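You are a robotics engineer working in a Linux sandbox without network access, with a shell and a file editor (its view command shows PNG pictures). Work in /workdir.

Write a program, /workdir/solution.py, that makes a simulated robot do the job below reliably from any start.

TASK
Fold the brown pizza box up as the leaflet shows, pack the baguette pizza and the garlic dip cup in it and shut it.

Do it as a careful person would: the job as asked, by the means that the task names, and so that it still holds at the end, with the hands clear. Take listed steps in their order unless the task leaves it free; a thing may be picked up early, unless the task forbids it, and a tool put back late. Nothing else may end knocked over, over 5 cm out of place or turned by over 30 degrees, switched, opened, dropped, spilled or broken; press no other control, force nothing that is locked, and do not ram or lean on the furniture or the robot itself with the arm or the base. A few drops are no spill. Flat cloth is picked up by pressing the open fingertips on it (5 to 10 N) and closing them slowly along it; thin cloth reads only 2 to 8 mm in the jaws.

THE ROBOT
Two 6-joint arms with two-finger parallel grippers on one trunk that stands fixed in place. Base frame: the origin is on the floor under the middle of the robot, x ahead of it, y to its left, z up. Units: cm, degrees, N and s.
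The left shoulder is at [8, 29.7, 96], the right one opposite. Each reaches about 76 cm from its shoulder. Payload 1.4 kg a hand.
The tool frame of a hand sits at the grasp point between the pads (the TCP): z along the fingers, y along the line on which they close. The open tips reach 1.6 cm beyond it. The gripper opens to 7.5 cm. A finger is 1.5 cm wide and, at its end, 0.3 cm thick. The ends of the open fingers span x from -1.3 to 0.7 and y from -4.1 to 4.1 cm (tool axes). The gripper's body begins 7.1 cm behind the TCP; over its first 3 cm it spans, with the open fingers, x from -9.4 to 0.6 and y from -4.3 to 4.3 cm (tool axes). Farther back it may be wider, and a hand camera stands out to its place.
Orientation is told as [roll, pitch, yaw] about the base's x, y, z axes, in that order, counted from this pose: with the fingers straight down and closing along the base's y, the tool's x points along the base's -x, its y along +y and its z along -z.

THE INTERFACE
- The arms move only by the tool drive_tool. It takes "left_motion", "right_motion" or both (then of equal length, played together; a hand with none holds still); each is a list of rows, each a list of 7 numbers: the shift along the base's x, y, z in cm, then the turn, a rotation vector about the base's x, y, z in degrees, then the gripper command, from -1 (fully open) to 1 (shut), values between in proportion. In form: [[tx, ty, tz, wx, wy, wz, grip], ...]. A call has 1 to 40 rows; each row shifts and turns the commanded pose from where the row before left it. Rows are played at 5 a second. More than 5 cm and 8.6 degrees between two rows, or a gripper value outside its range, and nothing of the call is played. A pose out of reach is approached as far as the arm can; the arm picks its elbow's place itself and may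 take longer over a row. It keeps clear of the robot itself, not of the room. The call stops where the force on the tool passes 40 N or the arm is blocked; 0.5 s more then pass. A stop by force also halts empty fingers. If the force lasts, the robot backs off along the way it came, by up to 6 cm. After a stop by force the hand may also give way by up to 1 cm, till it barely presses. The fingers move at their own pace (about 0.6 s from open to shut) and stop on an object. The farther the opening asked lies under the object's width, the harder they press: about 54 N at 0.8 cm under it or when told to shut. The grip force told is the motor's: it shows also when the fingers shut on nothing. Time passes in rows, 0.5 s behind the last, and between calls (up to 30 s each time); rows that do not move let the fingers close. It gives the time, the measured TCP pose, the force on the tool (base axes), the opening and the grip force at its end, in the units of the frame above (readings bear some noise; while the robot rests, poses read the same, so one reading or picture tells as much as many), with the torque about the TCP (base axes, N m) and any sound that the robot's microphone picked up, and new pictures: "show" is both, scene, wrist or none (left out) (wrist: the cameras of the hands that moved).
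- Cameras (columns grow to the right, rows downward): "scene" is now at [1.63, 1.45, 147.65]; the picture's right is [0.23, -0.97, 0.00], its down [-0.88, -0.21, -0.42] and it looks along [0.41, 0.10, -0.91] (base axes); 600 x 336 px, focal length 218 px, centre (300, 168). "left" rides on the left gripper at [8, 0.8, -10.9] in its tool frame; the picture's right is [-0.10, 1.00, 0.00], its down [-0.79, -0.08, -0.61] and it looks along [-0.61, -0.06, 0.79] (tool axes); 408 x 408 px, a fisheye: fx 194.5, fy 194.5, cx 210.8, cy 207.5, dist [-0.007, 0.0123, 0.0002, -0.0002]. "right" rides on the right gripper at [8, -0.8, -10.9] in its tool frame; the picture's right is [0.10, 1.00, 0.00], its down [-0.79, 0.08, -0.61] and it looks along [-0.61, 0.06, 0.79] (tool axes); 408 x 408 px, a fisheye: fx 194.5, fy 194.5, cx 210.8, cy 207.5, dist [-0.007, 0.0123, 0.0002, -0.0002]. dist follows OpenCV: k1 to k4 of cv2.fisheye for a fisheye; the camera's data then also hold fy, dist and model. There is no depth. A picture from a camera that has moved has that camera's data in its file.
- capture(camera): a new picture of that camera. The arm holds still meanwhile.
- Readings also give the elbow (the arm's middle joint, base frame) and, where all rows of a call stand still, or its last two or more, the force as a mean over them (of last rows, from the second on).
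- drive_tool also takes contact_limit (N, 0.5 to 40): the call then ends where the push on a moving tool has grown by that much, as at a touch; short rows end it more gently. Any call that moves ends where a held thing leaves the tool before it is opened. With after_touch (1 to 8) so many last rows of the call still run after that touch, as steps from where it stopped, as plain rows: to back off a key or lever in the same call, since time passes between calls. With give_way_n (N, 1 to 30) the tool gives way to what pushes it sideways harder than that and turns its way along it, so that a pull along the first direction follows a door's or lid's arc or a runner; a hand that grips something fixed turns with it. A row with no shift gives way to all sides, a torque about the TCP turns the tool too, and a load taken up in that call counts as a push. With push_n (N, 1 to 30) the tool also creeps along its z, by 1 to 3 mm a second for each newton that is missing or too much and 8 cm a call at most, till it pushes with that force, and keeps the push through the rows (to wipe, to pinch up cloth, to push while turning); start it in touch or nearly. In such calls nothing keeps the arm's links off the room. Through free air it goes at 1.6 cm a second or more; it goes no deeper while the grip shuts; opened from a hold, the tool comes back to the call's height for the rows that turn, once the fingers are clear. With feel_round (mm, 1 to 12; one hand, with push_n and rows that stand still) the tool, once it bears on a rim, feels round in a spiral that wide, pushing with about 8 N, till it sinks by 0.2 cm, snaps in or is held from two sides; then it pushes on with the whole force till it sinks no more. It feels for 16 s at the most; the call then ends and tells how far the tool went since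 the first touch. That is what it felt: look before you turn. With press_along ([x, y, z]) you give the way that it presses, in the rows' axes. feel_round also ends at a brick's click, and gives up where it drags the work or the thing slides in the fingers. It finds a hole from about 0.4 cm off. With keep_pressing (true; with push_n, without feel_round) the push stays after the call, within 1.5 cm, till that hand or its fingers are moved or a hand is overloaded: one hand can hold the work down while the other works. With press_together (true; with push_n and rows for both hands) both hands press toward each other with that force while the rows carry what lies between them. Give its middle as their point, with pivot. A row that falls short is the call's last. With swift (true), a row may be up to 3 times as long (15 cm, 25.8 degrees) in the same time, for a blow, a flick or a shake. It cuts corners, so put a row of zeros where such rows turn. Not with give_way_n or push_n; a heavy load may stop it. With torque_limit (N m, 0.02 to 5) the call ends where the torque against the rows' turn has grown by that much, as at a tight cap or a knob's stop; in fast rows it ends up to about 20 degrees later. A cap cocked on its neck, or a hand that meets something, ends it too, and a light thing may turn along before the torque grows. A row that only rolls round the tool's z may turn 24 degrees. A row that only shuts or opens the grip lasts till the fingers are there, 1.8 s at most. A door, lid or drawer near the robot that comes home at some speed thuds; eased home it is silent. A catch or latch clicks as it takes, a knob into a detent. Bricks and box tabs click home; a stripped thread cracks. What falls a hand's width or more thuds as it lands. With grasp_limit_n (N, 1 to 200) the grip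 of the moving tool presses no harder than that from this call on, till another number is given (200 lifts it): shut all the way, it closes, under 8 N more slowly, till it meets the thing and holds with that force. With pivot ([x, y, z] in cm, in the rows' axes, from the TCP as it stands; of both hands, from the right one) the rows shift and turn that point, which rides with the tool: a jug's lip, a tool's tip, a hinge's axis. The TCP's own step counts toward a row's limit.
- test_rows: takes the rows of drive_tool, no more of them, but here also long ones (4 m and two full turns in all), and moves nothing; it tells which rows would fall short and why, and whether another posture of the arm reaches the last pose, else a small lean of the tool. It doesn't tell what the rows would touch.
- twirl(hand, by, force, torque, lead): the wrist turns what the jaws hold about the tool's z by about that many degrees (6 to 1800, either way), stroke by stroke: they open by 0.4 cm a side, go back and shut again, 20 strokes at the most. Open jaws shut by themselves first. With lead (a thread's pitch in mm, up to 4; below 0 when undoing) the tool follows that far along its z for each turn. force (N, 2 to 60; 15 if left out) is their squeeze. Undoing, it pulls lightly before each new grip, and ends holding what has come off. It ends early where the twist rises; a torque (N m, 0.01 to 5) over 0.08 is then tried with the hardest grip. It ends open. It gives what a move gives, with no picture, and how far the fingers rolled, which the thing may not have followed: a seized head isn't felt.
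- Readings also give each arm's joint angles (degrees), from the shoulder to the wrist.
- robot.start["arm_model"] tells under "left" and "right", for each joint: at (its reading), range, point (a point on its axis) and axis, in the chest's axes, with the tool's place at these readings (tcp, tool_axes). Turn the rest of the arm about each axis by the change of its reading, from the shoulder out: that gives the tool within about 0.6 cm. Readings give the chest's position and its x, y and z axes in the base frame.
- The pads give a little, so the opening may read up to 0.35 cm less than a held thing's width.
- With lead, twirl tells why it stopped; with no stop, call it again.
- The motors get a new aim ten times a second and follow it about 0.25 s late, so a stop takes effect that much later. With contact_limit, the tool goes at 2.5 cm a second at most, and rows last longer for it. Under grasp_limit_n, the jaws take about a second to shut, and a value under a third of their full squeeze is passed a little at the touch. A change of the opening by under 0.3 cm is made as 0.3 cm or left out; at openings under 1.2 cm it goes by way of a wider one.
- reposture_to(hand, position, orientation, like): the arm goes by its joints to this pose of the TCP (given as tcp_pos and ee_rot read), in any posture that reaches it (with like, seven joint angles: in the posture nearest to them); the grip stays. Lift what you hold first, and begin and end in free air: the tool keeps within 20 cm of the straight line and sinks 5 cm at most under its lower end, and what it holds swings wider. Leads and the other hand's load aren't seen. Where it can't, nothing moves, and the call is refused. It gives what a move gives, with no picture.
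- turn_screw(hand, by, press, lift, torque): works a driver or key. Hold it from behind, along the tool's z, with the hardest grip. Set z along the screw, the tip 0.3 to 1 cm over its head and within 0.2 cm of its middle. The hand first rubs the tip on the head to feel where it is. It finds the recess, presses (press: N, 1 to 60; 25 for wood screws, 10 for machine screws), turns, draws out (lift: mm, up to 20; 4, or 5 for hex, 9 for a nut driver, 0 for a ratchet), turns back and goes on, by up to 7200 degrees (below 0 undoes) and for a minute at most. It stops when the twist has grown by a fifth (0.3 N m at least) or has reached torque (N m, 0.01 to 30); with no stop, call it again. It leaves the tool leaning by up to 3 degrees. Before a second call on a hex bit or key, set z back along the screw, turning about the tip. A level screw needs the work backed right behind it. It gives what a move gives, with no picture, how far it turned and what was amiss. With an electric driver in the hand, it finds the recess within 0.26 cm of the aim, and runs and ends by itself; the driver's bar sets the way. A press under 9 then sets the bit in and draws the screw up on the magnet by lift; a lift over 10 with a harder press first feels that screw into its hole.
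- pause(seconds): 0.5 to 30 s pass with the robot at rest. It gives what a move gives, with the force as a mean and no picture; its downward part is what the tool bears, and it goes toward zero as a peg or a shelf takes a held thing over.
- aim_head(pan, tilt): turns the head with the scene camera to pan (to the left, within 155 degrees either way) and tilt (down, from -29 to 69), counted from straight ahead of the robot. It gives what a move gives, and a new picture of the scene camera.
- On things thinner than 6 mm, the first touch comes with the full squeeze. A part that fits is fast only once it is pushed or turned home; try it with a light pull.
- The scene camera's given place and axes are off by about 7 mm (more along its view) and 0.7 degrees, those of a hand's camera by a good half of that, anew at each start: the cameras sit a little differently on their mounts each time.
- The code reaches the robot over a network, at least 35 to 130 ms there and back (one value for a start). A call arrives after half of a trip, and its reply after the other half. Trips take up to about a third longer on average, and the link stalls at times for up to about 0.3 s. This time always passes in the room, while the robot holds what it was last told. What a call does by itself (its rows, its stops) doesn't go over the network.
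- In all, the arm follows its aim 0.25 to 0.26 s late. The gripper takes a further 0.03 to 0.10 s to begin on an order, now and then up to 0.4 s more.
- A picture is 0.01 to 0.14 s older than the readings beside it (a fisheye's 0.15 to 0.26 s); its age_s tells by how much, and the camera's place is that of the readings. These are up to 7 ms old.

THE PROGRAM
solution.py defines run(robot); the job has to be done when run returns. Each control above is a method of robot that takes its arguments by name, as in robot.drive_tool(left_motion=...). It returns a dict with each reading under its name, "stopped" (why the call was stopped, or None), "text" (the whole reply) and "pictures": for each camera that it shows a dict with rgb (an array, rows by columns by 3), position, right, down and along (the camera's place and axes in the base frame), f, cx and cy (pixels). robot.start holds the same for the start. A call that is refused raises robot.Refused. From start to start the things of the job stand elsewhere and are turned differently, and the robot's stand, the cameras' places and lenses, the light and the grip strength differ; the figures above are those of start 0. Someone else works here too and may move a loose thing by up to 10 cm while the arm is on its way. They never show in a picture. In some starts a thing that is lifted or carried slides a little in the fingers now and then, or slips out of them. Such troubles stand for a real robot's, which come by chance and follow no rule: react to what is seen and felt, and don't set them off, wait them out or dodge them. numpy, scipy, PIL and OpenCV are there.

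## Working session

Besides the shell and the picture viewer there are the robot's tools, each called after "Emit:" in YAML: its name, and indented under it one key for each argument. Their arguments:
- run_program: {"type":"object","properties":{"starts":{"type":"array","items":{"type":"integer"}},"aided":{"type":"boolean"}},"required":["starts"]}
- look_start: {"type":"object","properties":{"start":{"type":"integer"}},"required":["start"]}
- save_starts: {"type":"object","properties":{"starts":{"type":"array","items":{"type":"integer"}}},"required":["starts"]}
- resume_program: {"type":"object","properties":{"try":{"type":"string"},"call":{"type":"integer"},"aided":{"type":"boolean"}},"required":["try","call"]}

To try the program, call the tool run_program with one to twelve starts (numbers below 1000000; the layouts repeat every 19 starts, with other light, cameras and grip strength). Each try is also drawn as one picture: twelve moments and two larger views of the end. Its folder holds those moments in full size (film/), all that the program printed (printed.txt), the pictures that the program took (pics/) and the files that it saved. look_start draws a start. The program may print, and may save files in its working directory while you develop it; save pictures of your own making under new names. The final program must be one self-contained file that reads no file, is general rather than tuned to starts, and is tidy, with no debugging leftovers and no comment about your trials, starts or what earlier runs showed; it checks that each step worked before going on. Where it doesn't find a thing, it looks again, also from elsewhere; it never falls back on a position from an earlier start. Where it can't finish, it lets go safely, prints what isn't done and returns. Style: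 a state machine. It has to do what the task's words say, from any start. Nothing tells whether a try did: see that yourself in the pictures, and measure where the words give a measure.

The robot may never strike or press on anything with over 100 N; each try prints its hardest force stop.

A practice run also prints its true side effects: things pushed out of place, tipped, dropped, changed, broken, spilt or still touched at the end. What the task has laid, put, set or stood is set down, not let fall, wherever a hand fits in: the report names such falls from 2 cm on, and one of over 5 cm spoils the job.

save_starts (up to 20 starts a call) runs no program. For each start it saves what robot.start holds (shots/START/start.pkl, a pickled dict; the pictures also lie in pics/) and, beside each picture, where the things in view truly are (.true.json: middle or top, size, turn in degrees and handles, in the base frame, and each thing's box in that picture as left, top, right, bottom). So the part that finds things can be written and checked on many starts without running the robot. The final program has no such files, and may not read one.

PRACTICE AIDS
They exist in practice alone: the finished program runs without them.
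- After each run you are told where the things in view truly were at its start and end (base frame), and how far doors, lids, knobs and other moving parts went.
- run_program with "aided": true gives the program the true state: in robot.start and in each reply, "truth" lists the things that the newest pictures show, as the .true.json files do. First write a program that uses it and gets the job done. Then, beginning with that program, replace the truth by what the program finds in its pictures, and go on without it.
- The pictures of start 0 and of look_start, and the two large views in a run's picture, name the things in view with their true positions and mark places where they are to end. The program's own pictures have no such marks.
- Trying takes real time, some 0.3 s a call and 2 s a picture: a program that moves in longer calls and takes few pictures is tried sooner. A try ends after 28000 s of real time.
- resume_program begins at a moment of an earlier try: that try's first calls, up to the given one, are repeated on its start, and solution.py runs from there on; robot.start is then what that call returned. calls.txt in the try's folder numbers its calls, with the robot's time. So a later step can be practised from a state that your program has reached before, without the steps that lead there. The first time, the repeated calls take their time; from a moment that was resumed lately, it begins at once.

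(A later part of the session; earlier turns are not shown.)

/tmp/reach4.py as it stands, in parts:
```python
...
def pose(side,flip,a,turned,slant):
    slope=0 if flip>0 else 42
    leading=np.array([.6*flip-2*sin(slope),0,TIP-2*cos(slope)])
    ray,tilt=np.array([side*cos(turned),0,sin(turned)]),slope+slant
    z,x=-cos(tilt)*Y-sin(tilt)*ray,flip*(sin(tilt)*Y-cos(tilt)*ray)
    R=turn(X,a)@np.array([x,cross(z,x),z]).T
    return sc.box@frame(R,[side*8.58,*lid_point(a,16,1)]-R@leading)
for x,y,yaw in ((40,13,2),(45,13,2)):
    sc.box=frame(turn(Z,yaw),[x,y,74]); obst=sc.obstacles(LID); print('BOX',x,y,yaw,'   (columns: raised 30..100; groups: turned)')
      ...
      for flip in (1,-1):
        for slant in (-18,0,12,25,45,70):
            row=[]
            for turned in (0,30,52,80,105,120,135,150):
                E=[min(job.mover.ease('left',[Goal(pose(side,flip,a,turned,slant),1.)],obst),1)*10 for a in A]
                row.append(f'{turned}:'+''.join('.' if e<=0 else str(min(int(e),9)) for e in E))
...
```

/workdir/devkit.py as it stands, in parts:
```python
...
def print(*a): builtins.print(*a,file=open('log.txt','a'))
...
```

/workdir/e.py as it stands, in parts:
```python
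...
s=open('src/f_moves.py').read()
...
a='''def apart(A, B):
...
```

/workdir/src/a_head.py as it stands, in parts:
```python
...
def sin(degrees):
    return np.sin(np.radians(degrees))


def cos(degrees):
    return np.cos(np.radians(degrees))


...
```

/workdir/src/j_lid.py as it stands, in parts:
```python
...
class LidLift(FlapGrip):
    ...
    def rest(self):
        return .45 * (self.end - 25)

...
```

```bash
cd /workdir && export OMP_NUM_THREADS=1 && sed -e 's/for turned in (0,30,52,80,105,120,135,150)/for turned in (-65,-50,-35,-20,0)/' -e 's/for slant in (-18,0,12,25,45,70)/for slant in (-28,-18,-9,0,10)/' -e 's/side\*8.58,\*lid_point(a,16,1)/side*(8.58-2.5),*lid_point(a,16,1.5)/' -e 's/,1\.)\],obst)/,5.)],obst)/' -e 's/((40,13,2),(45,13,2))/((40,13,2),(45,13,2),(40,18,2))/' /tmp/reach4.py > /tmp/reach5.py && python3 /tmp/reach5.py; cat runs/094_start89/log.txt | grep -v "see " | cut -c1-150 | head -50
```

```text
BOX 40 13 2    (columns: raised 30..100; groups: turned)
  1 f 1 -28 -65:99999995 -50:99999999 -35:99999999 -20:99999999 0:99999999
  1 f 1 -18 -65:99999996 -50:99999999 -35:99999999 -20:99999999 0:99999999
  1 f 1  -9 -65:19999996 -50:19999998 -35:19999999 -20:09999999 0:.9999999
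  1 f 1   0 -65:..699996 -50:..599994 -35:..389972 -20:..379960 0:..27985.
  1 f 1  10 -65:...26874 -50:....232. -35:........ -20:........ 0:........
  1 f-1 -28 -65:.....074 -50:.......0 -35:........ -20:........ 0:........
  1 f-1 -18 -65:......32 -50:........ -35:........ -20:........ 0:........
 -1 f 1 -28 -65:99994... -50:6885.... -35:023..... -20:........ 0:........
 -1 f 1 -18 -65:99999... -50:7999.... -35:268..... -20:.2...... 0:........
 -1 f 1  -9 -65:899991.. -50:69991... -35:4990.... -20:26...... 0:........
 -1 f 1   0 -65:699995.. -50:69994... -35:6992.... -20:69...... 0:1.......
 -1 f 1  10 -65:299999.. -50:59997... -35:8994.... -20:990..... 0:........
 -1 f-1 -28 -65:..899999 -50:.6999999 -35:19999999 -20:46999999 0:.9999999
 -1 f-1 -18 -65:..099999 -50:.3999999 -35:09999999 -20:..799999 0:.1999999
 -1 f-1  -9 -65:...99999 -50:..999999 -35:.4699999 -20:...99999 0:..999999
 -1 f-1   0 -65:....9999 -50:..399999 -35:.2359999 -20:....9999 0:...99999
 -1 f-1  10 -65:....9999 -50:...99999 -35:..357999 -20:.....999 0:....6999
BOX 45 13 2    (columns: raised 30..100; groups: turned)
  1 f 1 -28 -65:9999999. -50:99999999 -35:99999999 -20:99999999 0:99999999
  1 f 1 -18 -65:6999998. -50:99999994 -35:99999999 -20:99999999 0:99999999
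  1 f 1  -9 -65:.189995. -50:.299996. -35:.299997. -20:.199998. 0:.099998.
  1 f 1   0 -65:...3552. -50:...022.. -35:....0... -20:........ 0:........
  1 f-1 -28 -65:.....0.. -50:........ -35:........ -20:........ 0:........
 -1 f 1 -28 -65:99994... -50:2453.... -35:........ -20:........ 0:........
 -1 f 1 -18 -65:79998... -50:3796.... -35:.25..... -20:........ 0:........
 -1 f 1  -9 -65:599991.. -50:3999.... -35:167..... -20:.4...... 0:........
 -1 f 1   0 -65:299994.. -50:39991... -35:498..... -20:45...... 0:........
 -1 f 1  10 -65:.89997.. -50:29993... -35:699..... -20:94...... 0:........
 -1 f-1 -28 -65:.0999999 -50:.6999999 -35:09999999 -20:59999999 0:99999999
 -1 f-1 -18 -65:..699999 -50:.4999999 -35:09999999 -20:99999999 0:99999999
 -1 f-1  -9 -65:...99999 -50:.0999999 -35:.9999999 -20:99999999 0:99999999
 -1 f-1   0 -65:...89999 -50:..999999 -35:.8999999 -20:79999999 0:99999999
 -1 f-1  10 -65:....9999 -50:..099999 -35:.0799999 -20:29999999 0:99999999
BOX 40 18 2    (columns: raised 30..100; groups: turned)
  1 f 1 -28 -65:99999999 -50:99999999 -35:99999999 -20:99999999 0:99999999
  1 f 1 -18 -65:39999999 -50:59999999 -35:69999999 -20:59999999 0:.9999999
  1 f 1  -9 -65:.0899999 -50:.0899999 -35:.0999999 -20:..899999 0:..799999
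  1 f 1   0 -65:...49998 -50:...37996 -35:...26885 -20:...15774 0:...15763
  1 f 1  10 -65:....1565 -50:.....010 -35:........ -20:........ 0:........
  1 f-1 -28 -65:......35 -50:........ -35:........ -20:........ 0:........
  1 f-1 -18 -65:.......2 -50:........ -35:........ -20:........ 0:........
 -1 f 1 -28 -65:799990.. -50:14661... -35:..01.... -20:........ 0:........
 -1 f 1 -18 -65:499996.. -50:05895... -35:.145.... -20:..0..... 0:........
 -1 f 1  -9 -65:179999.. -50:.5999... -35:.377.... -20:.15..... 0:........
 -1 f 1   0 -65:.599993. -50:.59991.. -35:.599.... -20:.56..... 0:........
 -1 f 1  10 -65:.189997. -50:.49995.. -35:07992... -20:297..... 0:4.......
 -1 f-1 -28 -65:..199999 -50:..799999 -35:.2999999 -20:.6999999 0:.9999999
 -1 f-1 -18 -65:...69999 -50:..599999 -35:.3999999 -20:..799999 0:.1999999
 -1 f-1  -9 -65:....9999 -50:..299999 -35:.2599999 -20:...99999 0:..899999
 -1 f-1   0 -65:....6999 -50:...99999 -35:..349999 -20:....9999 0:...99999
 -1 f-1  10 -65:.....999 -50:....9999 -35:..246999 -20:.....899 0:....5999
PLAN WingSqueeze 39.3 9.8 2.3 {'opened': 45.0, 'bend': 55.0, 'end': 154, 'steep': [50, 50], 'slant': -18}
V 2.4 3.4 2 psi0 -62 | 55>53 0N o-0.2 | 65>57 1N o-0.1 | 75>64 1N o-0.0 | 85>69 1N o-0.2 | 95>70 0N o-0.2 | 105>72 0N o-0.0 | yaw 2.0
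  rest 50.3
V 2.4 3.4 2 psi0 -62 | 55>53 0N o-0.2 | 105>70 1N o-0.1 | yaw 2.0
  rest 50.3
  #440 box moved -0.4 -0.1 3.0
V 2.4 3.4 3.5 psi0 -62 | 55>52 0N o-0.2 | 105>74 1N o-0.7 | yaw 3.0
  rest 50.3
V 2.4 3.4 0 psi0 -62 | 55>53 0N o-0.3 | 105>63 0N o0.8 | yaw 1.0
  rest 50.3
  #456 box moved -0.3 -0.1 2.0
V 2.8 3.4 2 psi0 -60 | 55>46 5N o0.2 | 105>79 23N o-0.4 | yaw 3.0
  rest 50.3
V 2.0 3.4 2 psi0 -64 | 55>53 0N o-0.2 | 105>64 1N o-0.1 | yaw 2.0
  rest 50.3
  #472 box moved -0.2 0.1 2.0
  #472 ! stopped in row 6 (left hand): the held thing left the tool; the commanded pose is now the measured one
V 2.4 2.6 2 psi0 -57 | 55>42 8N o0.3 | 105>45 0N o0.4 | yaw 3.0
  rest 45.0
V 2.4 4.0 2 psi0 -64 | 55>48 0N o0.1 | 105>72 1N o0.4 | yaw 1.0
  rest 50.3
V 2.4 3.4 2 psi0 -62 | 55>52 0N o0.1 | 65>57 0N o0.2 | 75>64 1N o0.2 | 85>72 1N o0.2 | 95>74 1N o0.3 | 105>76 1N o0.4 | 114>78 1N o0.6 | 124>80 1N o0.
  rest 50.3
```

```bash
mkdir -p /workdir/plan && cd /workdir/plan && cat > planar.py <<'EOF'
# my own planar model of the wing squeeze (cross-section through the crease)
import numpy as np
L=3.35; R=np.radians
def V(x,y): return np.stack(np.broadcast_arrays(x,y),-1).astype(float)
dot=lambda a,b:(a*b).sum(-1); crs=lambda a,b:a[...,0]*b[...,1]-a[...,1]*b[...,0]
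class Sim:
    def __init__(s,N,b0,hmax,seed=0,ext=.3,mu=(.4,.8),k=(.17,.36),err=.35,pre=1.5):
        g=np.random.default_rng(seed); U=lambda a:g.uniform(*a,N)
        s.N=N; s.rest=b0+g.normal(0,3,N); s.b=s.rest.copy(); s.mu=U(mu); s.k=U(k); s.hmax=U(hmax); s.ext=ext; s.pre=pre
        s.ex=V(g.normal(0,err,N),g.normal(0,err,N)); s.el=g.normal(0,2,N)
        s.O=np.zeros((N,2)); s.P=None; s.T=np.zeros((5,N)); s.old=[None]*5; s.top=s.b.copy(); s.H=np.zeros(N); s.Hm=np.zeros(N)
    def go(s,back,lean,w,lim=30.,H=0.,wc=None,steps=350):
        """back: (x,y) of the back finger's leading edge at width w"""
        n=V(np.sin(R(lean)),np.cos(R(lean))); w=np.asarray(w,float); wc=w if wc is None else wc
        P1=V(*back)+n*w[...,None]/2+s.ex+V(-H/2.,0*H); l1=lean+s.el
        if s.P is None: s.P,s.l,s.w=P1.copy(),l1.copy(),np.ones(s.N)*wc; s.c=(P1,l1,wc)
        P0,l0,w0=s.c; s.c=(P1,l1,wc)
        for i in range(steps):
            t=min(1,1.5*(i+1)/steps); s.step(P0+t*(P1-P0),l0+t*(l1-l0),w0+t*(wc-w0),lim)
    def step(s,Pc,lc,wc,lim):
        n=V(np.sin(R(s.l)),np.cos(R(s.l))); t=V(-n[:,1],n[:,0]); e=V(np.cos(R(s.b)),np.sin(R(s.b))); o=V(e[:,1],-e[:,0])
        h=n*s.w[:,None]/2; Pf=s.P+h-s.ext*t; Pb=s.P-h; E=s.O+L*e; Y=V(0*s.l,1+0*s.l); X=V(1+0*s.l,0*s.l)
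        Fh=np.zeros((s.N,2)); Mh=np.zeros(s.N); Fw=np.zeros(s.N); Mb=np.zeros(s.N)
        C=[(Pb,Y,X,dot(Pb-s.O,Y)+.15,Pb[:,0]<s.O[:,0],dot(Pb-s.O,X),-1,0),
           (s.O,n,t,.15-dot(s.O-Pb,n),(dot(s.O-Pb,t)<0)&(dot(s.O-Pb,t)>-4.5),dot(Pb-s.O,t),-1,0),
           (E,-n,t,dot(E-Pf,n)+.15,(dot(E-Pf,t)<0)&(dot(E-Pf,t)>-3.3),dot(Pf-E,t),1,1),
           (Pf,-o,e,.15-dot(Pf-s.O,o),(dot(Pf-s.O,e)<L+.1)&(dot(Pf-s.O,e)>0),dot(Pf-s.O,e),1,1),
           (s.O,-n,t,dot(s.O-Pf,n)+.15,(dot(s.O-Pf,t)<0)&(dot(s.O-Pf,t)>-3.3),dot(Pf-s.O,t),1,0)]
        for j,(at,nn,tt,d,ok,slip,side,wing) in enumerate(C):
            Nn=np.where(ok&(d>0)&(d<.6),120*d,0)
            if s.old[j] is not None: s.T[j]=np.clip(s.T[j]+120*(slip-s.old[j]),-s.mu*Nn,s.mu*Nn)
            s.old[j]=slip; F=nn*Nn[:,None]+tt*s.T[j][:,None]   # on the box
            Fh-=F; Mh-=crs(at-s.P,F); Fw-=side*dot(F,n)/2
            if wing: Mb+=crs(at-s.O,F)
        s.grip=np.clip(67*(s.w-wc),-40,lim); m=.0022
        s.P=s.P+m*(Fh+2*(Pc-s.P)); s.l=s.l+m*150*(-Mh+17.5*(lc-s.l))/17.5/1.2; s.w=s.w+m*(Fw-s.grip)
        s.H=Fh[:,0]; s.Hm=np.maximum(s.Hm,s.H); fx=-Fh[:,0]
        s.O=s.O+m*V(np.sign(fx)*np.maximum(abs(fx)-s.hmax,0),-Fh[:,1]-s.pre-.3*s.O[:,1]*1.)*[1,1]
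        s.O[:,1]=np.maximum(s.O[:,1],-9*s.pre)
        M=Mb-s.k*(s.b-s.rest); s.b=np.minimum(s.b+m*5*np.sign(M)*np.maximum(abs(M)-5*s.k,0),175)
        s.rest=np.maximum(s.rest,.58*(s.b-10)); s.top=np.maximum(s.top,s.b)
    def tell(s,tag=''):
        q=lambda a,f='%.0f':'/'.join(f%x for x in np.percentile(a,[5,50,95]))
        print(tag,'b',q(s.b),'grip',q(s.grip),'H',q(s.H,'%.1f'),'box',q(-s.O[:,0],'%.1f'),'s',q(s.O[:,0]-s.P[:,0]+np.sin(R(s.l))*s.w/2,'%.1f'))
def chord(b,s): return L*np.cos(R(b))+s, L*np.sin(R(b))+.15
def width(b,s,lean):
    cx,cy=chord(b,s); return cx*np.sin(R(lean))+cy*np.cos(R(lean))+.15
def lean_for(b,s,overlap):
    cx,cy=chord(b,s); return np.maximum(np.degrees(np.arctan2(cx,cy)-np.arcsin(np.minimum(overlap/np.hypot(cx,cy),1))),0)
if __name__=='__main__':
    for b0 in (52,60,71):
        S=Sim(200,b0,(2.8,3.6),ext=.66,pre=0); s=3.7
        l=lean_for(b0,s,1.16); S.go((-s,-.15),l,7.5,steps=2)
        for b in np.linspace(b0,154,9):
            l=lean_for(b,s,1.16); w=width(b,s,l); S.go((-s,-.15),l,w,26,wc=w-.3,steps=900)
            if b0==52: S.tell(f'  {b:.0f} l{l:.0f}')
        S.tell(f'rest {b0}'); print((S.b>140).mean())
EOF
time python3 planar.py
```

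```text
  52 l54 b 47/52/57 grip 0/1/7 H 0.0/0.4/1.0 box -0.0/-0.0/0.0 s 3.1/3.4/3.7
  65 l47 b 49/55/62 grip 0/1/3 H 0.2/1.0/1.7 box -0.0/-0.0/0.0 s 2.9/3.1/3.6
  78 l40 b 51/61/72 grip 0/1/5 H 0.6/1.6/2.3 box -0.0/-0.0/0.0 s 2.6/2.8/3.5
  90 l33 b 53/70/84 grip 1/5/8 H 0.8/2.0/2.7 box -0.0/-0.0/0.0 s 2.3/2.6/3.5
  103 l26 b 55/81/96 grip 1/11/13 H 0.7/2.1/3.0 box -0.0/-0.0/0.0 s 2.0/2.6/3.5
  116 l18 b 57/93/108 grip 1/18/21 H 0.5/2.1/3.2 box -0.0/-0.0/0.2 s 1.6/2.6/3.7
  128 l9 b 54/106/125 grip 1/24/26 H 0.6/2.0/3.2 box -0.0/-0.0/0.4 s 1.2/2.7/3.7
  141 l0 b 54/113/143 grip 0/26/26 H 0.1/2.0/3.2 box -0.0/-0.0/0.5 s 1.5/2.7/3.9
  154 l0 b 54/113/156 grip 0/26/26 H 0.0/2.0/3.2 box -0.0/-0.0/0.5 s 1.6/2.7/4.1
rest 52 b 54/113/156 grip 0/26/26 H 0.0/2.0/3.2 box -0.0/-0.0/0.5 s 1.6/2.7/4.1
0.16
rest 60 b 81/127/156 grip 1/12/26 H -0.5/1.4/2.9 box -0.0/-0.0/0.1 s 2.1/2.9/4.4
0.425
rest 71 b 119/153/157 grip 5/8/26 H -0.8/0.3/2.3 box -0.0/-0.0/0.1 s 2.5/3.6/4.5
0.79
real	0m8.152s
user	0m8.171s
sys	0m0.012s
```

```bash
cd /workdir/plan && cat > try1.py <<'EOF'
from planar import *
import sys
def run(b0,hmax,s=3.7,H=(3,3),ov=(.8,.8,1.16),exc=(0,.3,.4),ext=.3,N=150,tell=False,end=157,lim=26,seed=0,**k):
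    S=Sim(N,b0,hmax,ext=ext,seed=seed,**k)
    l=lean_for(b0,s,ov[0]); S.go((-s,-.15),l,7.5,steps=2); S.go((-s,-.15),l,7.5,steps=500)
    for b in np.linspace(b0,end,9):
        l=lean_for(b,s,np.interp(b,[55,120,150],ov)); w=width(b,s,l)
        S.go((-s,-.15),l,w,lim,np.interp(b,[b0,b0+12,100,end],[0,H[0],H[1],0]),wc=w-np.interp(b,[60,100,140],exc),steps=700)
        if tell: S.tell(f'  {b:.0f} l{l:.0f}')
    return S
if __name__=='__main__':
  for hmax in ((2.8,3.6),(4.5,6.5)):
    for s in (3.,3.7,4.4):
        for H in ((2,2),(3.5,3.5),(5,5)):
            for ov in ((.8,.8,1.3),(.4,.4,1.3),(1.3,1.3,1.3)):
                S=run(55,hmax,s,H,ov); print(hmax,s,H,ov,f'ok {(S.b>145).mean():.2f}',end=' '); S.tell()
EOF
time python3 try1.py
```

```text
(2.8, 3.6) 3.0 (2, 2) (0.8, 0.8, 1.3) ok 0.32  b 76/128/160 grip 3/26/26 H -0.6/-0.0/0.5 box -0.0/-0.0/0.0 s 2.7/3.0/3.5
(2.8, 3.6) 3.0 (2, 2) (0.4, 0.4, 1.3) ok 0.67  b 82/156/161 grip 2/10/26 H -0.4/0.0/0.6 box 0.0/0.0/0.0 s 2.6/3.0/3.5
(2.8, 3.6) 3.0 (2, 2) (1.3, 1.3, 1.3) ok 0.28  b 56/120/160 grip 1/26/26 H -2.8/-0.2/0.4 box -0.6/-0.0/-0.0 s 2.7/3.1/4.6
(2.8, 3.6) 3.0 (3.5, 3.5) (0.8, 0.8, 1.3) ok 0.39  b 82/131/161 grip 2/26/26 H -0.9/-0.4/0.0 box 0.0/0.1/0.4 s 2.8/3.0/3.5
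(2.8, 3.6) 3.0 (3.5, 3.5) (0.4, 0.4, 1.3) ok 0.76  b 86/157/161 grip 2/9/26 H -0.7/-0.3/0.2 box 0.0/0.1/0.4 s 2.7/3.0/3.5
(2.8, 3.6) 3.0 (3.5, 3.5) (1.3, 1.3, 1.3) ok 0.33  b 58/124/161 grip 0/26/26 H -3.2/-0.6/0.0 box -0.5/0.0/0.3 s 2.8/3.2/4.6
(2.8, 3.6) 3.0 (5, 5) (0.8, 0.8, 1.3) ok 0.45  b 83/133/160 grip 3/18/26 H -2.0/-1.6/-0.4 box 0.0/0.7/1.1 s 2.8/3.1/3.4
(2.8, 3.6) 3.0 (5, 5) (0.4, 0.4, 1.3) ok 0.79  b 87/157/161 grip 3/9/26 H -1.8/-1.4/0.0 box 0.0/0.7/1.1 s 2.7/3.0/3.4
(2.8, 3.6) 3.0 (5, 5) (1.3, 1.3, 1.3) ok 0.32  b 59/124/161 grip 0/26/26 H -3.5/-1.7/-0.2 box -0.2/0.6/1.0 s 2.8/3.2/4.6
(2.8, 3.6) 3.7 (2, 2) (0.8, 0.8, 1.3) ok 0.89  b 84/160/162 grip 2/8/20 H -1.9/-0.1/0.6 box -0.0/-0.0/0.0 s 3.4/3.8/4.5
(2.8, 3.6) 3.7 (2, 2) (0.4, 0.4, 1.3) ok 0.93  b 89/159/162 grip 2/9/12 H -0.5/0.2/1.1 box 0.0/-0.0/0.0 s 3.0/3.6/4.1
(2.8, 3.6) 3.7 (2, 2) (1.3, 1.3, 1.3) ok 0.92  b 60/158/161 grip 0/9/16 H -2.3/-1.4/0.0 box -0.3/-0.0/-0.0 s 3.6/4.5/4.7
(2.8, 3.6) 3.7 (3.5, 3.5) (0.8, 0.8, 1.3) ok 0.94  b 93/160/162 grip 2/8/12 H -2.2/-0.5/0.1 box -0.0/0.0/0.4 s 3.5/3.8/4.5
(2.8, 3.6) 3.7 (3.5, 3.5) (0.4, 0.4, 1.3) ok 0.93  b 94/160/162 grip 2/8/12 H -0.9/-0.1/0.9 box 0.0/0.1/0.4 s 3.1/3.6/4.2
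(2.8, 3.6) 3.7 (3.5, 3.5) (1.3, 1.3, 1.3) ok 0.94  b 98/158/161 grip 2/9/14 H -2.5/-1.7/-0.0 box -0.1/0.0/0.4 s 3.6/4.5/4.6
(2.8, 3.6) 3.7 (5, 5) (0.8, 0.8, 1.3) ok 0.95  b 102/160/162 grip 2/8/12 H -2.8/-1.5/-0.3 box 0.0/0.6/1.1 s 3.5/3.9/4.5
(2.8, 3.6) 3.7 (5, 5) (0.4, 0.4, 1.3) ok 0.95  b 102/160/162 grip 3/8/12 H -1.6/-1.1/0.0 box 0.0/0.7/1.1 s 3.1/3.6/4.1
(2.8, 3.6) 3.7 (5, 5) (1.3, 1.3, 1.3) ok 0.95  b 98/159/161 grip 2/9/14 H -3.2/-2.5/-0.5 box 0.0/0.6/1.0 s 3.6/4.5/4.6
(2.8, 3.6) 4.4 (2, 2) (0.8, 0.8, 1.3) ok 0.95  b 102/161/162 grip 2/6/8 H -1.1/0.3/1.4 box -0.0/-0.0/0.0 s 3.9/4.2/4.5
(2.8, 3.6) 4.4 (2, 2) (0.4, 0.4, 1.3) ok 0.95  b 103/161/162 grip 2/6/9 H 0.0/1.1/2.2 box 0.0/-0.0/0.1 s 3.4/3.9/4.3
(2.8, 3.6) 4.4 (2, 2) (1.3, 1.3, 1.3) ok 0.93  b 95/159/162 grip 2/8/14 H -1.3/0.0/0.7 box -0.0/-0.0/0.0 s 4.1/4.5/4.7
(2.8, 3.6) 4.4 (3.5, 3.5) (0.8, 0.8, 1.3) ok 0.95  b 102/161/162 grip 2/6/8 H -1.0/0.0/0.9 box 0.0/0.0/0.4 s 4.0/4.3/4.6
(2.8, 3.6) 4.4 (3.5, 3.5) (0.4, 0.4, 1.3) ok 0.95  b 104/161/162 grip 2/6/9 H -0.0/0.7/1.8 box 0.0/0.1/0.5 s 3.4/4.0/4.4
(2.8, 3.6) 4.4 (3.5, 3.5) (1.3, 1.3, 1.3) ok 0.93  b 97/159/162 grip 2/8/13 H -1.2/-0.2/0.2 box 0.0/0.0/0.4 s 4.2/4.5/4.8
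(2.8, 3.6) 4.4 (5, 5) (0.8, 0.8, 1.3) ok 0.95  b 103/161/162 grip 2/6/9 H -2.1/-0.8/0.0 box 0.0/0.7/1.1 s 3.9/4.2/4.5
(2.8, 3.6) 4.4 (5, 5) (0.4, 0.4, 1.3) ok 0.95  b 104/161/162 grip 2/7/9 H -0.8/-0.1/0.7 box 0.0/0.7/1.1 s 3.4/3.8/4.2
(2.8, 3.6) 4.4 (5, 5) (1.3, 1.3, 1.3) ok 0.94  b 98/160/162 grip 2/8/13 H -2.1/-1.4/-0.1 box 0.0/0.6/1.1 s 4.2/4.5/4.7
(4.5, 6.5) 3.0 (2, 2) (0.8, 0.8, 1.3) ok 0.32  b 76/128/160 grip 3/26/26 H -0.6/-0.0/0.5 box 0.0/-0.0/0.0 s 2.7/3.0/3.5
(4.5, 6.5) 3.0 (2, 2) (0.4, 0.4, 1.3) ok 0.67  b 82/156/161 grip 2/10/26 H -0.4/0.0/0.6 box 0.0/0.0/0.0 s 2.6/2.9/3.5
(4.5, 6.5) 3.0 (2, 2) (1.3, 1.3, 1.3) ok 0.29  b 56/120/161 grip 1/26/26 H -3.4/-0.2/0.4 box -0.2/-0.0/-0.0 s 2.7/3.1/4.6
(4.5, 6.5) 3.0 (3.5, 3.5) (0.8, 0.8, 1.3) ok 0.43  b 82/132/161 grip 2/26/26 H -0.9/-0.2/0.1 box 0.0/-0.0/0.0 s 2.8/3.1/3.6
(4.5, 6.5) 3.0 (3.5, 3.5) (0.4, 0.4, 1.3) ok 0.77  b 86/157/161 grip 2/9/26 H -0.7/-0.1/0.5 box 0.0/0.0/0.0 s 2.7/3.0/3.5
(4.5, 6.5) 3.0 (3.5, 3.5) (1.3, 1.3, 1.3) ok 0.34  b 58/124/161 grip 0/26/26 H -3.6/-0.4/0.2 box -0.2/-0.0/-0.0 s 2.8/3.2/4.6
(4.5, 6.5) 3.0 (5, 5) (0.8, 0.8, 1.3) ok 0.54  b 83/156/161 grip 2/10/26 H -1.3/-0.4/0.0 box 0.0/-0.0/0.1 s 2.9/3.2/3.8
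(4.5, 6.5) 3.0 (5, 5) (0.4, 0.4, 1.3) ok 0.84  b 87/158/162 grip 2/9/26 H -0.9/-0.3/0.4 box 0.0/0.0/0.1 s 2.8/3.1/3.6
(4.5, 6.5) 3.0 (5, 5) (1.3, 1.3, 1.3) ok 0.33  b 59/127/161 grip 0/26/26 H -3.6/-0.8/0.0 box -0.1/-0.0/0.1 s 2.9/3.3/4.6
(4.5, 6.5) 3.7 (2, 2) (0.8, 0.8, 1.3) ok 0.89  b 84/160/162 grip 2/8/20 H -2.0/-0.1/0.6 box -0.0/-0.0/-0.0 s 3.4/3.8/4.5
(4.5, 6.5) 3.7 (2, 2) (0.4, 0.4, 1.3) ok 0.93  b 89/159/162 grip 2/8/12 H -0.5/0.2/1.2 box 0.0/-0.0/0.0 s 3.0/3.6/4.1
(4.5, 6.5) 3.7 (2, 2) (1.3, 1.3, 1.3) ok 0.92  b 59/158/161 grip 0/9/16 H -2.6/-1.4/0.0 box -0.0/-0.0/-0.0 s 3.6/4.5/4.6
(4.5, 6.5) 3.7 (3.5, 3.5) (0.8, 0.8, 1.3) ok 0.94  b 93/160/162 grip 2/8/12 H -2.3/-0.2/0.4 box -0.0/-0.0/-0.0 s 3.5/3.8/4.5
(4.5, 6.5) 3.7 (3.5, 3.5) (0.4, 0.4, 1.3) ok 0.93  b 94/160/162 grip 2/8/12 H -0.7/0.0/1.1 box 0.0/-0.0/0.0 s 3.1/3.6/4.2
(4.5, 6.5) 3.7 (3.5, 3.5) (1.3, 1.3, 1.3) ok 0.93  b 96/158/161 grip 2/9/15 H -2.8/-1.4/0.0 box -0.0/-0.0/-0.0 s 3.7/4.5/4.6
(4.5, 6.5) 3.7 (5, 5) (0.8, 0.8, 1.3) ok 0.95  b 102/160/162 grip 2/8/11 H -2.4/-0.6/0.1 box 0.0/-0.0/0.1 s 3.6/4.1/4.5
(4.5, 6.5) 3.7 (5, 5) (0.4, 0.4, 1.3) ok 0.95  b 103/160/162 grip 2/8/12 H -1.0/-0.1/1.1 box 0.0/-0.0/0.1 s 3.2/3.7/4.4
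(4.5, 6.5) 3.7 (5, 5) (1.3, 1.3, 1.3) ok 0.94  b 97/158/161 grip 3/9/15 H -2.8/-1.4/0.0 box 0.0/-0.0/0.1 s 3.7/4.5/4.6
(4.5, 6.5) 4.4 (2, 2) (0.8, 0.8, 1.3) ok 0.95  b 102/161/162 grip 2/6/8 H -1.1/0.3/1.4 box 0.0/-0.0/0.0 s 3.9/4.2/4.5
(4.5, 6.5) 4.4 (2, 2) (0.4, 0.4, 1.3) ok 0.95  b 103/161/162 grip 2/6/9 H 0.0/1.1/2.2 box 0.0/-0.0/0.0 s 3.4/3.9/4.3
(4.5, 6.5) 4.4 (2, 2) (1.3, 1.3, 1.3) ok 0.93  b 95/159/162 grip 2/8/14 H -1.3/0.0/0.7 box 0.0/-0.0/0.0 s 4.1/4.5/4.7
(4.5, 6.5) 4.4 (3.5, 3.5) (0.8, 0.8, 1.3) ok 0.95  b 102/161/162 grip 2/6/8 H -1.0/0.2/1.1 box 0.0/-0.0/0.0 s 4.0/4.3/4.6
(4.5, 6.5) 4.4 (3.5, 3.5) (0.4, 0.4, 1.3) ok 0.95  b 104/161/162 grip 2/6/9 H -0.1/0.9/2.1 box 0.0/-0.0/0.0 s 3.4/4.0/4.5
(4.5, 6.5) 4.4 (3.5, 3.5) (1.3, 1.3, 1.3) ok 0.93  b 96/159/162 grip 2/8/13 H -1.3/-0.0/0.6 box 0.0/-0.0/0.0 s 4.2/4.5/4.8
(4.5, 6.5) 4.4 (5, 5) (0.8, 0.8, 1.3) ok 0.95  b 103/161/162 grip 2/6/8 H -1.3/0.1/0.9 box 0.0/-0.0/0.1 s 4.1/4.4/4.7
(4.5, 6.5) 4.4 (5, 5) (0.4, 0.4, 1.3) ok 0.95  b 104/161/162 grip 2/6/8 H -0.5/0.5/2.1 box 0.0/-0.0/0.2 s 3.4/4.1/4.6
(4.5, 6.5) 4.4 (5, 5) (1.3, 1.3, 1.3) ok 0.94  b 98/159/162 grip 2/8/13 H -1.2/-0.2/0.5 box 0.0/-0.0/0.1 s 4.3/4.5/4.8
real	1m53.858s
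user	1m53.382s
sys	0m0.025s
```

```bash
cd /workdir/plan && cat > try2.py <<'EOF'
from planar import *
import sys
def run(b0,hmax,s=(3.7,4.3),H=(3,3),ov=(.6,.6,1.3),exc=(0,.3,.4),ext=.3,N=300,tell=False,end=157,lim=26,seed=0,lead=0,**k):
    S=Sim(N,b0,hmax,ext=ext,seed=seed,**k); S.b0=S.b.copy()
    l=lean_for(b0,s[0],ov[0]); w=width(b0,s[0],l); c=(7.5-w)/2; back=(-s[0]-c*np.sin(R(l)),-.15-c*np.cos(R(l)))
    S.go(back,l,7.5,steps=2); S.go(back,l,7.5,steps=700)
    if tell: S.tell('start')
    for b in np.linspace(b0,end,9):
        si=np.interp(b,[b0,90],s); l=lean_for(b,si,np.interp(b,[55,120,150],ov)); w=width(b,si,l)
        S.go((-si,-.15),l,w,lim,np.interp(b,[b0-lead-.1,b0+12,100,end],[0,H[0],H[1],0]),wc=w-np.interp(b,[60,100,140],exc),steps=700)
        if tell: S.tell(f'  {b:.0f} l{l:.0f} w{w:.1f}')
    return S
if __name__=='__main__':
    S=run(55,(3,4.5),tell=True,mu=(.35,1.),k=(.17,.42),err=.4); bad=S.b<145; print(bad.mean())
    np.set_printoptions(precision=2,suppress=True); print(np.c_[S.b0,S.b,S.mu,S.k,S.ex,S.el,S.O,S.w][bad])
EOF
time python3 try2.py
```

```text
start b 51/55/60 grip 0/0/0 H -0.0/-0.0/0.1 box -0.0/-0.0/0.0 s 3.4/4.1/4.7
  55 l57 w6.4 b 51/56/65 grip 1/4/14 H -0.8/-0.5/0.5 box -0.0/-0.0/0.0 s 3.3/3.8/4.4
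  68 l52 w6.2 b 56/63/75 grip 0/2/11 H 2.0/2.7/3.7 box -0.0/-0.0/0.1 s 3.6/3.8/4.6
  80 l48 w5.9 b 64/73/85 grip 2/4/10 H 2.4/3.1/3.9 box -0.0/-0.0/0.2 s 3.6/3.8/4.6
  93 l43 w5.5 b 75/84/95 grip 4/8/13 H 2.7/3.3/4.0 box -0.0/-0.0/0.3 s 3.6/3.8/4.7
  106 l38 w4.9 b 88/98/109 grip 5/11/17 H 2.4/3.0/3.8 box -0.0/-0.0/0.3 s 3.6/3.8/4.7
  119 l33 w4.2 b 100/113/122 grip 5/11/21 H 1.6/2.3/3.1 box -0.0/-0.0/0.3 s 3.6/3.8/4.7
  132 l23 w3.4 b 117/129/136 grip 4/8/21 H 1.1/1.8/2.7 box -0.0/-0.0/0.3 s 3.5/3.8/4.5
  144 l11 w2.5 b 135/145/149 grip 4/7/18 H 0.5/1.3/2.3 box -0.0/-0.0/0.3 s 3.4/3.8/4.4
  157 l0 w1.6 b 156/160/162 grip 4/8/13 H -0.6/0.6/1.7 box -0.0/-0.0/0.3 s 3.3/3.9/4.5
0.02666666666666667
[[ 60.88  60.88   0.73   0.38   0.45   0.87   1.29   0.    -4.95   1.21]
 [ 51.87  51.87   0.69   0.27   0.     0.95   1.26   0.    -4.95   1.21]
 [ 56.08  56.08   0.54   0.27   0.49   0.97   0.23   0.    -4.95   1.21]
 [ 58.13  58.13   0.8    0.24  -0.44   1.04  -1.79   0.    -4.95   1.21]
 [ 51.08  51.08   0.72   0.22  -0.16   0.85   2.5    0.    -4.95   1.21]
 [ 51.12 144.09   0.89   0.42   0.81  -0.27   1.     0.    -1.05   1.94]
 [ 52.9   71.62   0.48   0.36  -0.01  -0.63   4.25  -2.83  -0.98   1.2 ]
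 [ 46.19  46.19   0.56   0.38   0.49   1.08  -2.45   0.    -4.95   1.21]]
real	0m2.846s
user	0m2.892s
sys	0m0.016s
```

```bash
cd /workdir/plan && cat > try3.py <<'EOF'
from try2 import *
def ev(b0,hmax,**k):
    S=run(b0,hmax,mu=(.35,1.),k=(.17,.42),err=.4,N=250,**k); g=S.ex[:,1]<.6
    print(b0,hmax,k,f'ok {(S.b[g]>145).mean():.3f}',end=' '); S.tell()
for b0 in (44,52):
  for hmax in ((2.8,3.6),(4,6)):
    for s in ((3.7,3.7),(4,4),(3.7,4.3)):
      for H in ((2,2),(3,3)):
        for ext in (.3,.66):
            ev(b0,hmax,s=s,H=H,ov=(ext+.4,)*3,ext=ext,exc=(0,.3,.3))
EOF
time python3 try3.py | cut -c1-220 | sed -e "s/'//g" -e 's/, exc: (0, 0.3, 0.3)//' -e 's/ov: ([^)]*), //'
```

```text
44 (2.8, 3.6) {s: (3.7, 3.7), H: (2, 2), ext: 0.3} ok 0.702  b 58/157/160 grip 2/10/26 H -1.6/0.3/1.5 box -0.0/-0.0/0.5 s 2.4/3.6/4.5
44 (2.8, 3.6) {s: (3.7, 3.7), H: (2, 2), ext: 0.66} ok 0.720  b 50/154/159 grip 1/11/26 H -2.2/-0.6/1.4 box -0.5/-0.0/0.6 s 2.4/4.3/4.6
44 (2.8, 3.6) {s: (3.7, 3.7), H: (3, 3), ext: 0.3} ok 0.907  b 98/158/160 grip 4/9/26 H -2.2/-0.2/0.7 box -0.2/-0.0/0.7 s 2.8/3.8/4.5
44 (2.8, 3.6) {s: (3.7, 3.7), H: (3, 3), ext: 0.66} ok 0.893  b 105/156/159 grip 5/10/26 H -2.5/-1.0/0.4 box -0.3/-0.0/0.7 s 2.9/4.5/4.6
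44 (2.8, 3.6) {s: (4, 4), H: (2, 2), ext: 0.3} ok 0.760  b 43/155/159 grip 0/9/26 H -0.6/0.4/1.7 box -0.0/-0.0/0.7 s 2.5/3.8/4.2
44 (2.8, 3.6) {s: (4, 4), H: (2, 2), ext: 0.66} ok 0.818  b 43/156/160 grip 0/9/26 H -1.8/-0.1/1.5 box -0.4/-0.0/0.7 s 2.6/4.3/4.6
44 (2.8, 3.6) {s: (4, 4), H: (3, 3), ext: 0.3} ok 0.898  b 45/156/159 grip 0/9/26 H -1.0/0.0/0.8 box -0.0/-0.0/1.0 s 2.9/4.0/4.2
44 (2.8, 3.6) {s: (4, 4), H: (3, 3), ext: 0.66} ok 0.884  b 45/157/160 grip 0/9/22 H -2.0/-0.3/0.6 box -0.2/-0.0/1.0 s 3.1/4.3/4.6
44 (2.8, 3.6) {s: (3.7, 4.3), H: (2, 2), ext: 0.3} ok 0.720  b 57/154/157 grip 3/8/26 H 0.1/1.0/1.9 box 0.0/0.0/0.7 s 2.7/3.8/4.2
44 (2.8, 3.6) {s: (3.7, 4.3), H: (2, 2), ext: 0.66} ok 0.680  b 46/154/158 grip 4/10/26 H -1.1/0.7/2.1 box -0.2/0.0/0.7 s 2.8/3.9/4.6
44 (2.8, 3.6) {s: (3.7, 4.3), H: (3, 3), ext: 0.3} ok 0.804  b 73/155/158 grip 5/8/26 H -0.0/0.4/0.9 box 0.0/0.2/1.1 s 3.1/3.8/4.2
44 (2.8, 3.6) {s: (3.7, 4.3), H: (3, 3), ext: 0.66} ok 0.791  b 84/155/158 grip 5/10/26 H -1.1/0.3/0.9 box -0.1/0.1/1.0 s 3.3/3.9/4.6
44 (4, 6) {s: (3.7, 3.7), H: (2, 2), ext: 0.3} ok 0.720  b 105/157/160 grip 5/10/26 H -1.6/0.3/1.7 box -0.0/-0.0/0.1 s 2.7/3.6/4.5
44 (4, 6) {s: (3.7, 3.7), H: (2, 2), ext: 0.66} ok 0.751  b 71/155/159 grip 3/11/26 H -2.6/-0.6/1.6 box -0.3/-0.0/0.1 s 2.8/4.4/4.6
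44 (4, 6) {s: (3.7, 3.7), H: (3, 3), ext: 0.3} ok 0.947  b 121/158/160 grip 5/9/20 H -2.3/-0.2/1.1 box -0.0/-0.0/0.1 s 3.1/3.8/4.5
44 (4, 6) {s: (3.7, 3.7), H: (3, 3), ext: 0.66} ok 0.933  b 115/156/159 grip 5/10/22 H -2.7/-1.0/0.6 box -0.1/-0.0/0.1 s 3.2/4.5/4.6
44 (4, 6) {s: (4, 4), H: (2, 2), ext: 0.3} ok 0.796  b 44/155/159 grip 0/9/26 H -0.6/0.4/1.9 box 0.0/-0.0/0.2 s 2.8/3.8/4.2
44 (4, 6) {s: (4, 4), H: (2, 2), ext: 0.66} ok 0.849  b 46/156/160 grip 0/9/26 H -2.1/-0.2/1.8 box -0.2/-0.0/0.1 s 2.8/4.3/4.7
44 (4, 6) {s: (4, 4), H: (3, 3), ext: 0.3} ok 0.938  b 45/157/159 grip 0/9/18 H -0.9/0.0/1.3 box 0.0/-0.0/0.2 s 3.2/4.0/4.2
44 (4, 6) {s: (4, 4), H: (3, 3), ext: 0.66} ok 0.924  b 47/157/160 grip 0/9/22 H -2.1/-0.3/0.9 box -0.0/-0.0/0.1 s 3.3/4.3/4.6
44 (4, 6) {s: (3.7, 4.3), H: (2, 2), ext: 0.3} ok 0.751  b 94/154/157 grip 5/8/26 H 0.1/1.1/2.3 box 0.0/0.0/0.1 s 3.1/3.8/4.2
44 (4, 6) {s: (3.7, 4.3), H: (2, 2), ext: 0.66} ok 0.693  b 105/154/158 grip 5/11/26 H -1.5/0.7/2.2 box -0.0/-0.0/0.1 s 3.2/3.9/4.6
44 (4, 6) {s: (3.7, 4.3), H: (3, 3), ext: 0.3} ok 0.849  b 113/155/158 grip 5/8/26 H -0.0/0.8/2.0 box 0.0/0.0/0.2 s 3.5/3.8/4.2
44 (4, 6) {s: (3.7, 4.3), H: (3, 3), ext: 0.66} ok 0.827  b 119/155/158 grip 5/10/26 H -1.4/0.7/1.8 box -0.0/-0.0/0.1 s 3.6/3.9/4.6
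52 (2.8, 3.6) {s: (3.7, 3.7), H: (2, 2), ext: 0.3} ok 0.929  b 125/158/160 grip 5/9/26 H -1.7/-0.2/0.9 box -0.0/-0.0/0.1 s 3.1/3.8/4.5
52 (2.8, 3.6) {s: (3.7, 3.7), H: (2, 2), ext: 0.66} ok 0.929  b 119/156/160 grip 6/10/26 H -2.4/-1.0/0.5 box -0.3/-0.0/0.1 s 3.1/4.5/4.6
52 (2.8, 3.6) {s: (3.7, 3.7), H: (3, 3), ext: 0.3} ok 0.973  b 151/158/160 grip 5/9/14 H -1.8/-0.4/0.4 box -0.0/-0.0/0.3 s 3.4/3.8/4.5
52 (2.8, 3.6) {s: (3.7, 3.7), H: (3, 3), ext: 0.66} ok 0.991  b 149/157/160 grip 6/10/15 H -2.6/-1.2/0.0 box -0.2/-0.0/0.2 s 3.5/4.5/4.6
52 (2.8, 3.6) {s: (4, 4), H: (2, 2), ext: 0.3} ok 0.960  b 111/157/160 grip 4/9/17 H -0.7/0.0/1.1 box -0.0/-0.0/0.1 s 3.2/4.0/4.5
52 (2.8, 3.6) {s: (4, 4), H: (2, 2), ext: 0.66} ok 0.978  b 145/157/160 grip 5/9/15 H -2.0/-0.4/0.9 box -0.1/-0.0/0.1 s 3.3/4.3/4.6
52 (2.8, 3.6) {s: (4, 4), H: (3, 3), ext: 0.3} ok 0.991  b 148/157/160 grip 4/8/13 H -0.8/-0.2/0.5 box -0.0/-0.0/0.3 s 3.6/4.0/4.5
52 (2.8, 3.6) {s: (4, 4), H: (3, 3), ext: 0.66} ok 0.991  b 148/158/160 grip 5/8/14 H -2.2/-0.5/0.4 box -0.0/-0.0/0.3 s 3.7/4.4/4.6
52 (2.8, 3.6) {s: (3.7, 4.3), H: (2, 2), ext: 0.3} ok 0.893  b 115/155/159 grip 5/8/26 H 0.1/0.7/1.5 box 0.0/0.0/0.2 s 3.5/3.8/4.5
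52 (2.8, 3.6) {s: (3.7, 4.3), H: (2, 2), ext: 0.66} ok 0.893  b 126/155/158 grip 6/10/26 H -0.9/0.6/1.5 box -0.1/0.0/0.2 s 3.5/3.9/4.6
52 (2.8, 3.6) {s: (3.7, 4.3), H: (3, 3), ext: 0.3} ok 0.938  b 121/155/159 grip 5/8/26 H -0.0/0.4/0.8 box 0.0/0.1/0.7 s 3.6/3.9/4.5
52 (2.8, 3.6) {s: (3.7, 4.3), H: (3, 3), ext: 0.66} ok 0.929  b 130/156/158 grip 6/9/26 H -1.0/0.3/0.8 box -0.0/0.1/0.6 s 3.6/4.0/4.6
52 (4, 6) {s: (3.7, 3.7), H: (2, 2), ext: 0.3} ok 0.933  b 126/158/160 grip 5/9/26 H -1.6/-0.2/0.9 box 0.0/-0.0/0.0 s 3.1/3.8/4.5
52 (4, 6) {s: (3.7, 3.7), H: (2, 2), ext: 0.66} ok 0.933  b 120/156/160 grip 6/10/26 H -2.7/-1.0/0.5 box -0.1/-0.0/0.0 s 3.2/4.5/4.6
52 (4, 6) {s: (3.7, 3.7), H: (3, 3), ext: 0.3} ok 0.978  b 154/158/160 grip 5/9/14 H -1.8/-0.4/0.6 box -0.0/-0.0/0.0 s 3.4/3.8/4.5
52 (4, 6) {s: (3.7, 3.7), H: (3, 3), ext: 0.66} ok 0.991  b 149/157/160 grip 6/10/15 H -2.8/-1.1/0.1 box -0.0/-0.0/0.0 s 3.5/4.5/4.6
52 (4, 6) {s: (4, 4), H: (2, 2), ext: 0.3} ok 0.960  b 121/157/160 grip 5/9/17 H -0.7/0.0/1.1 box 0.0/-0.0/0.1 s 3.2/4.0/4.5
52 (4, 6) {s: (4, 4), H: (2, 2), ext: 0.66} ok 0.982  b 147/158/160 grip 5/9/15 H -2.2/-0.4/0.9 box -0.0/-0.0/0.1 s 3.4/4.3/4.6
52 (4, 6) {s: (4, 4), H: (3, 3), ext: 0.3} ok 0.996  b 151/157/160 grip 5/8/13 H -0.8/-0.2/0.8 box 0.0/-0.0/0.1 s 3.6/4.0/4.5
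52 (4, 6) {s: (4, 4), H: (3, 3), ext: 0.66} ok 0.996  b 150/158/160 grip 5/8/14 H -2.3/-0.5/0.6 box -0.0/-0.0/0.1 s 3.7/4.4/4.6
52 (4, 6) {s: (3.7, 4.3), H: (2, 2), ext: 0.3} ok 0.893  b 115/155/159 grip 5/8/26 H 0.1/0.7/1.8 box 0.0/0.0/0.0 s 3.5/3.8/4.5
52 (4, 6) {s: (3.7, 4.3), H: (2, 2), ext: 0.66} ok 0.893  b 126/155/158 grip 6/9/26 H -1.1/0.6/1.7 box -0.0/-0.0/0.0 s 3.5/3.9/4.6
52 (4, 6) {s: (3.7, 4.3), H: (3, 3), ext: 0.3} ok 0.942  b 122/155/159 grip 5/8/26 H -0.0/0.6/1.6 box 0.0/0.0/0.1 s 3.6/3.9/4.5
52 (4, 6) {s: (3.7, 4.3), H: (3, 3), ext: 0.66} ok 0.933  b 131/156/158 grip 6/9/26 H -1.1/0.5/1.6 box -0.0/-0.0/0.0 s 3.6/4.0/4.6
real	1m51.296s
user	1m51.251s
sys	0m0.027s
```

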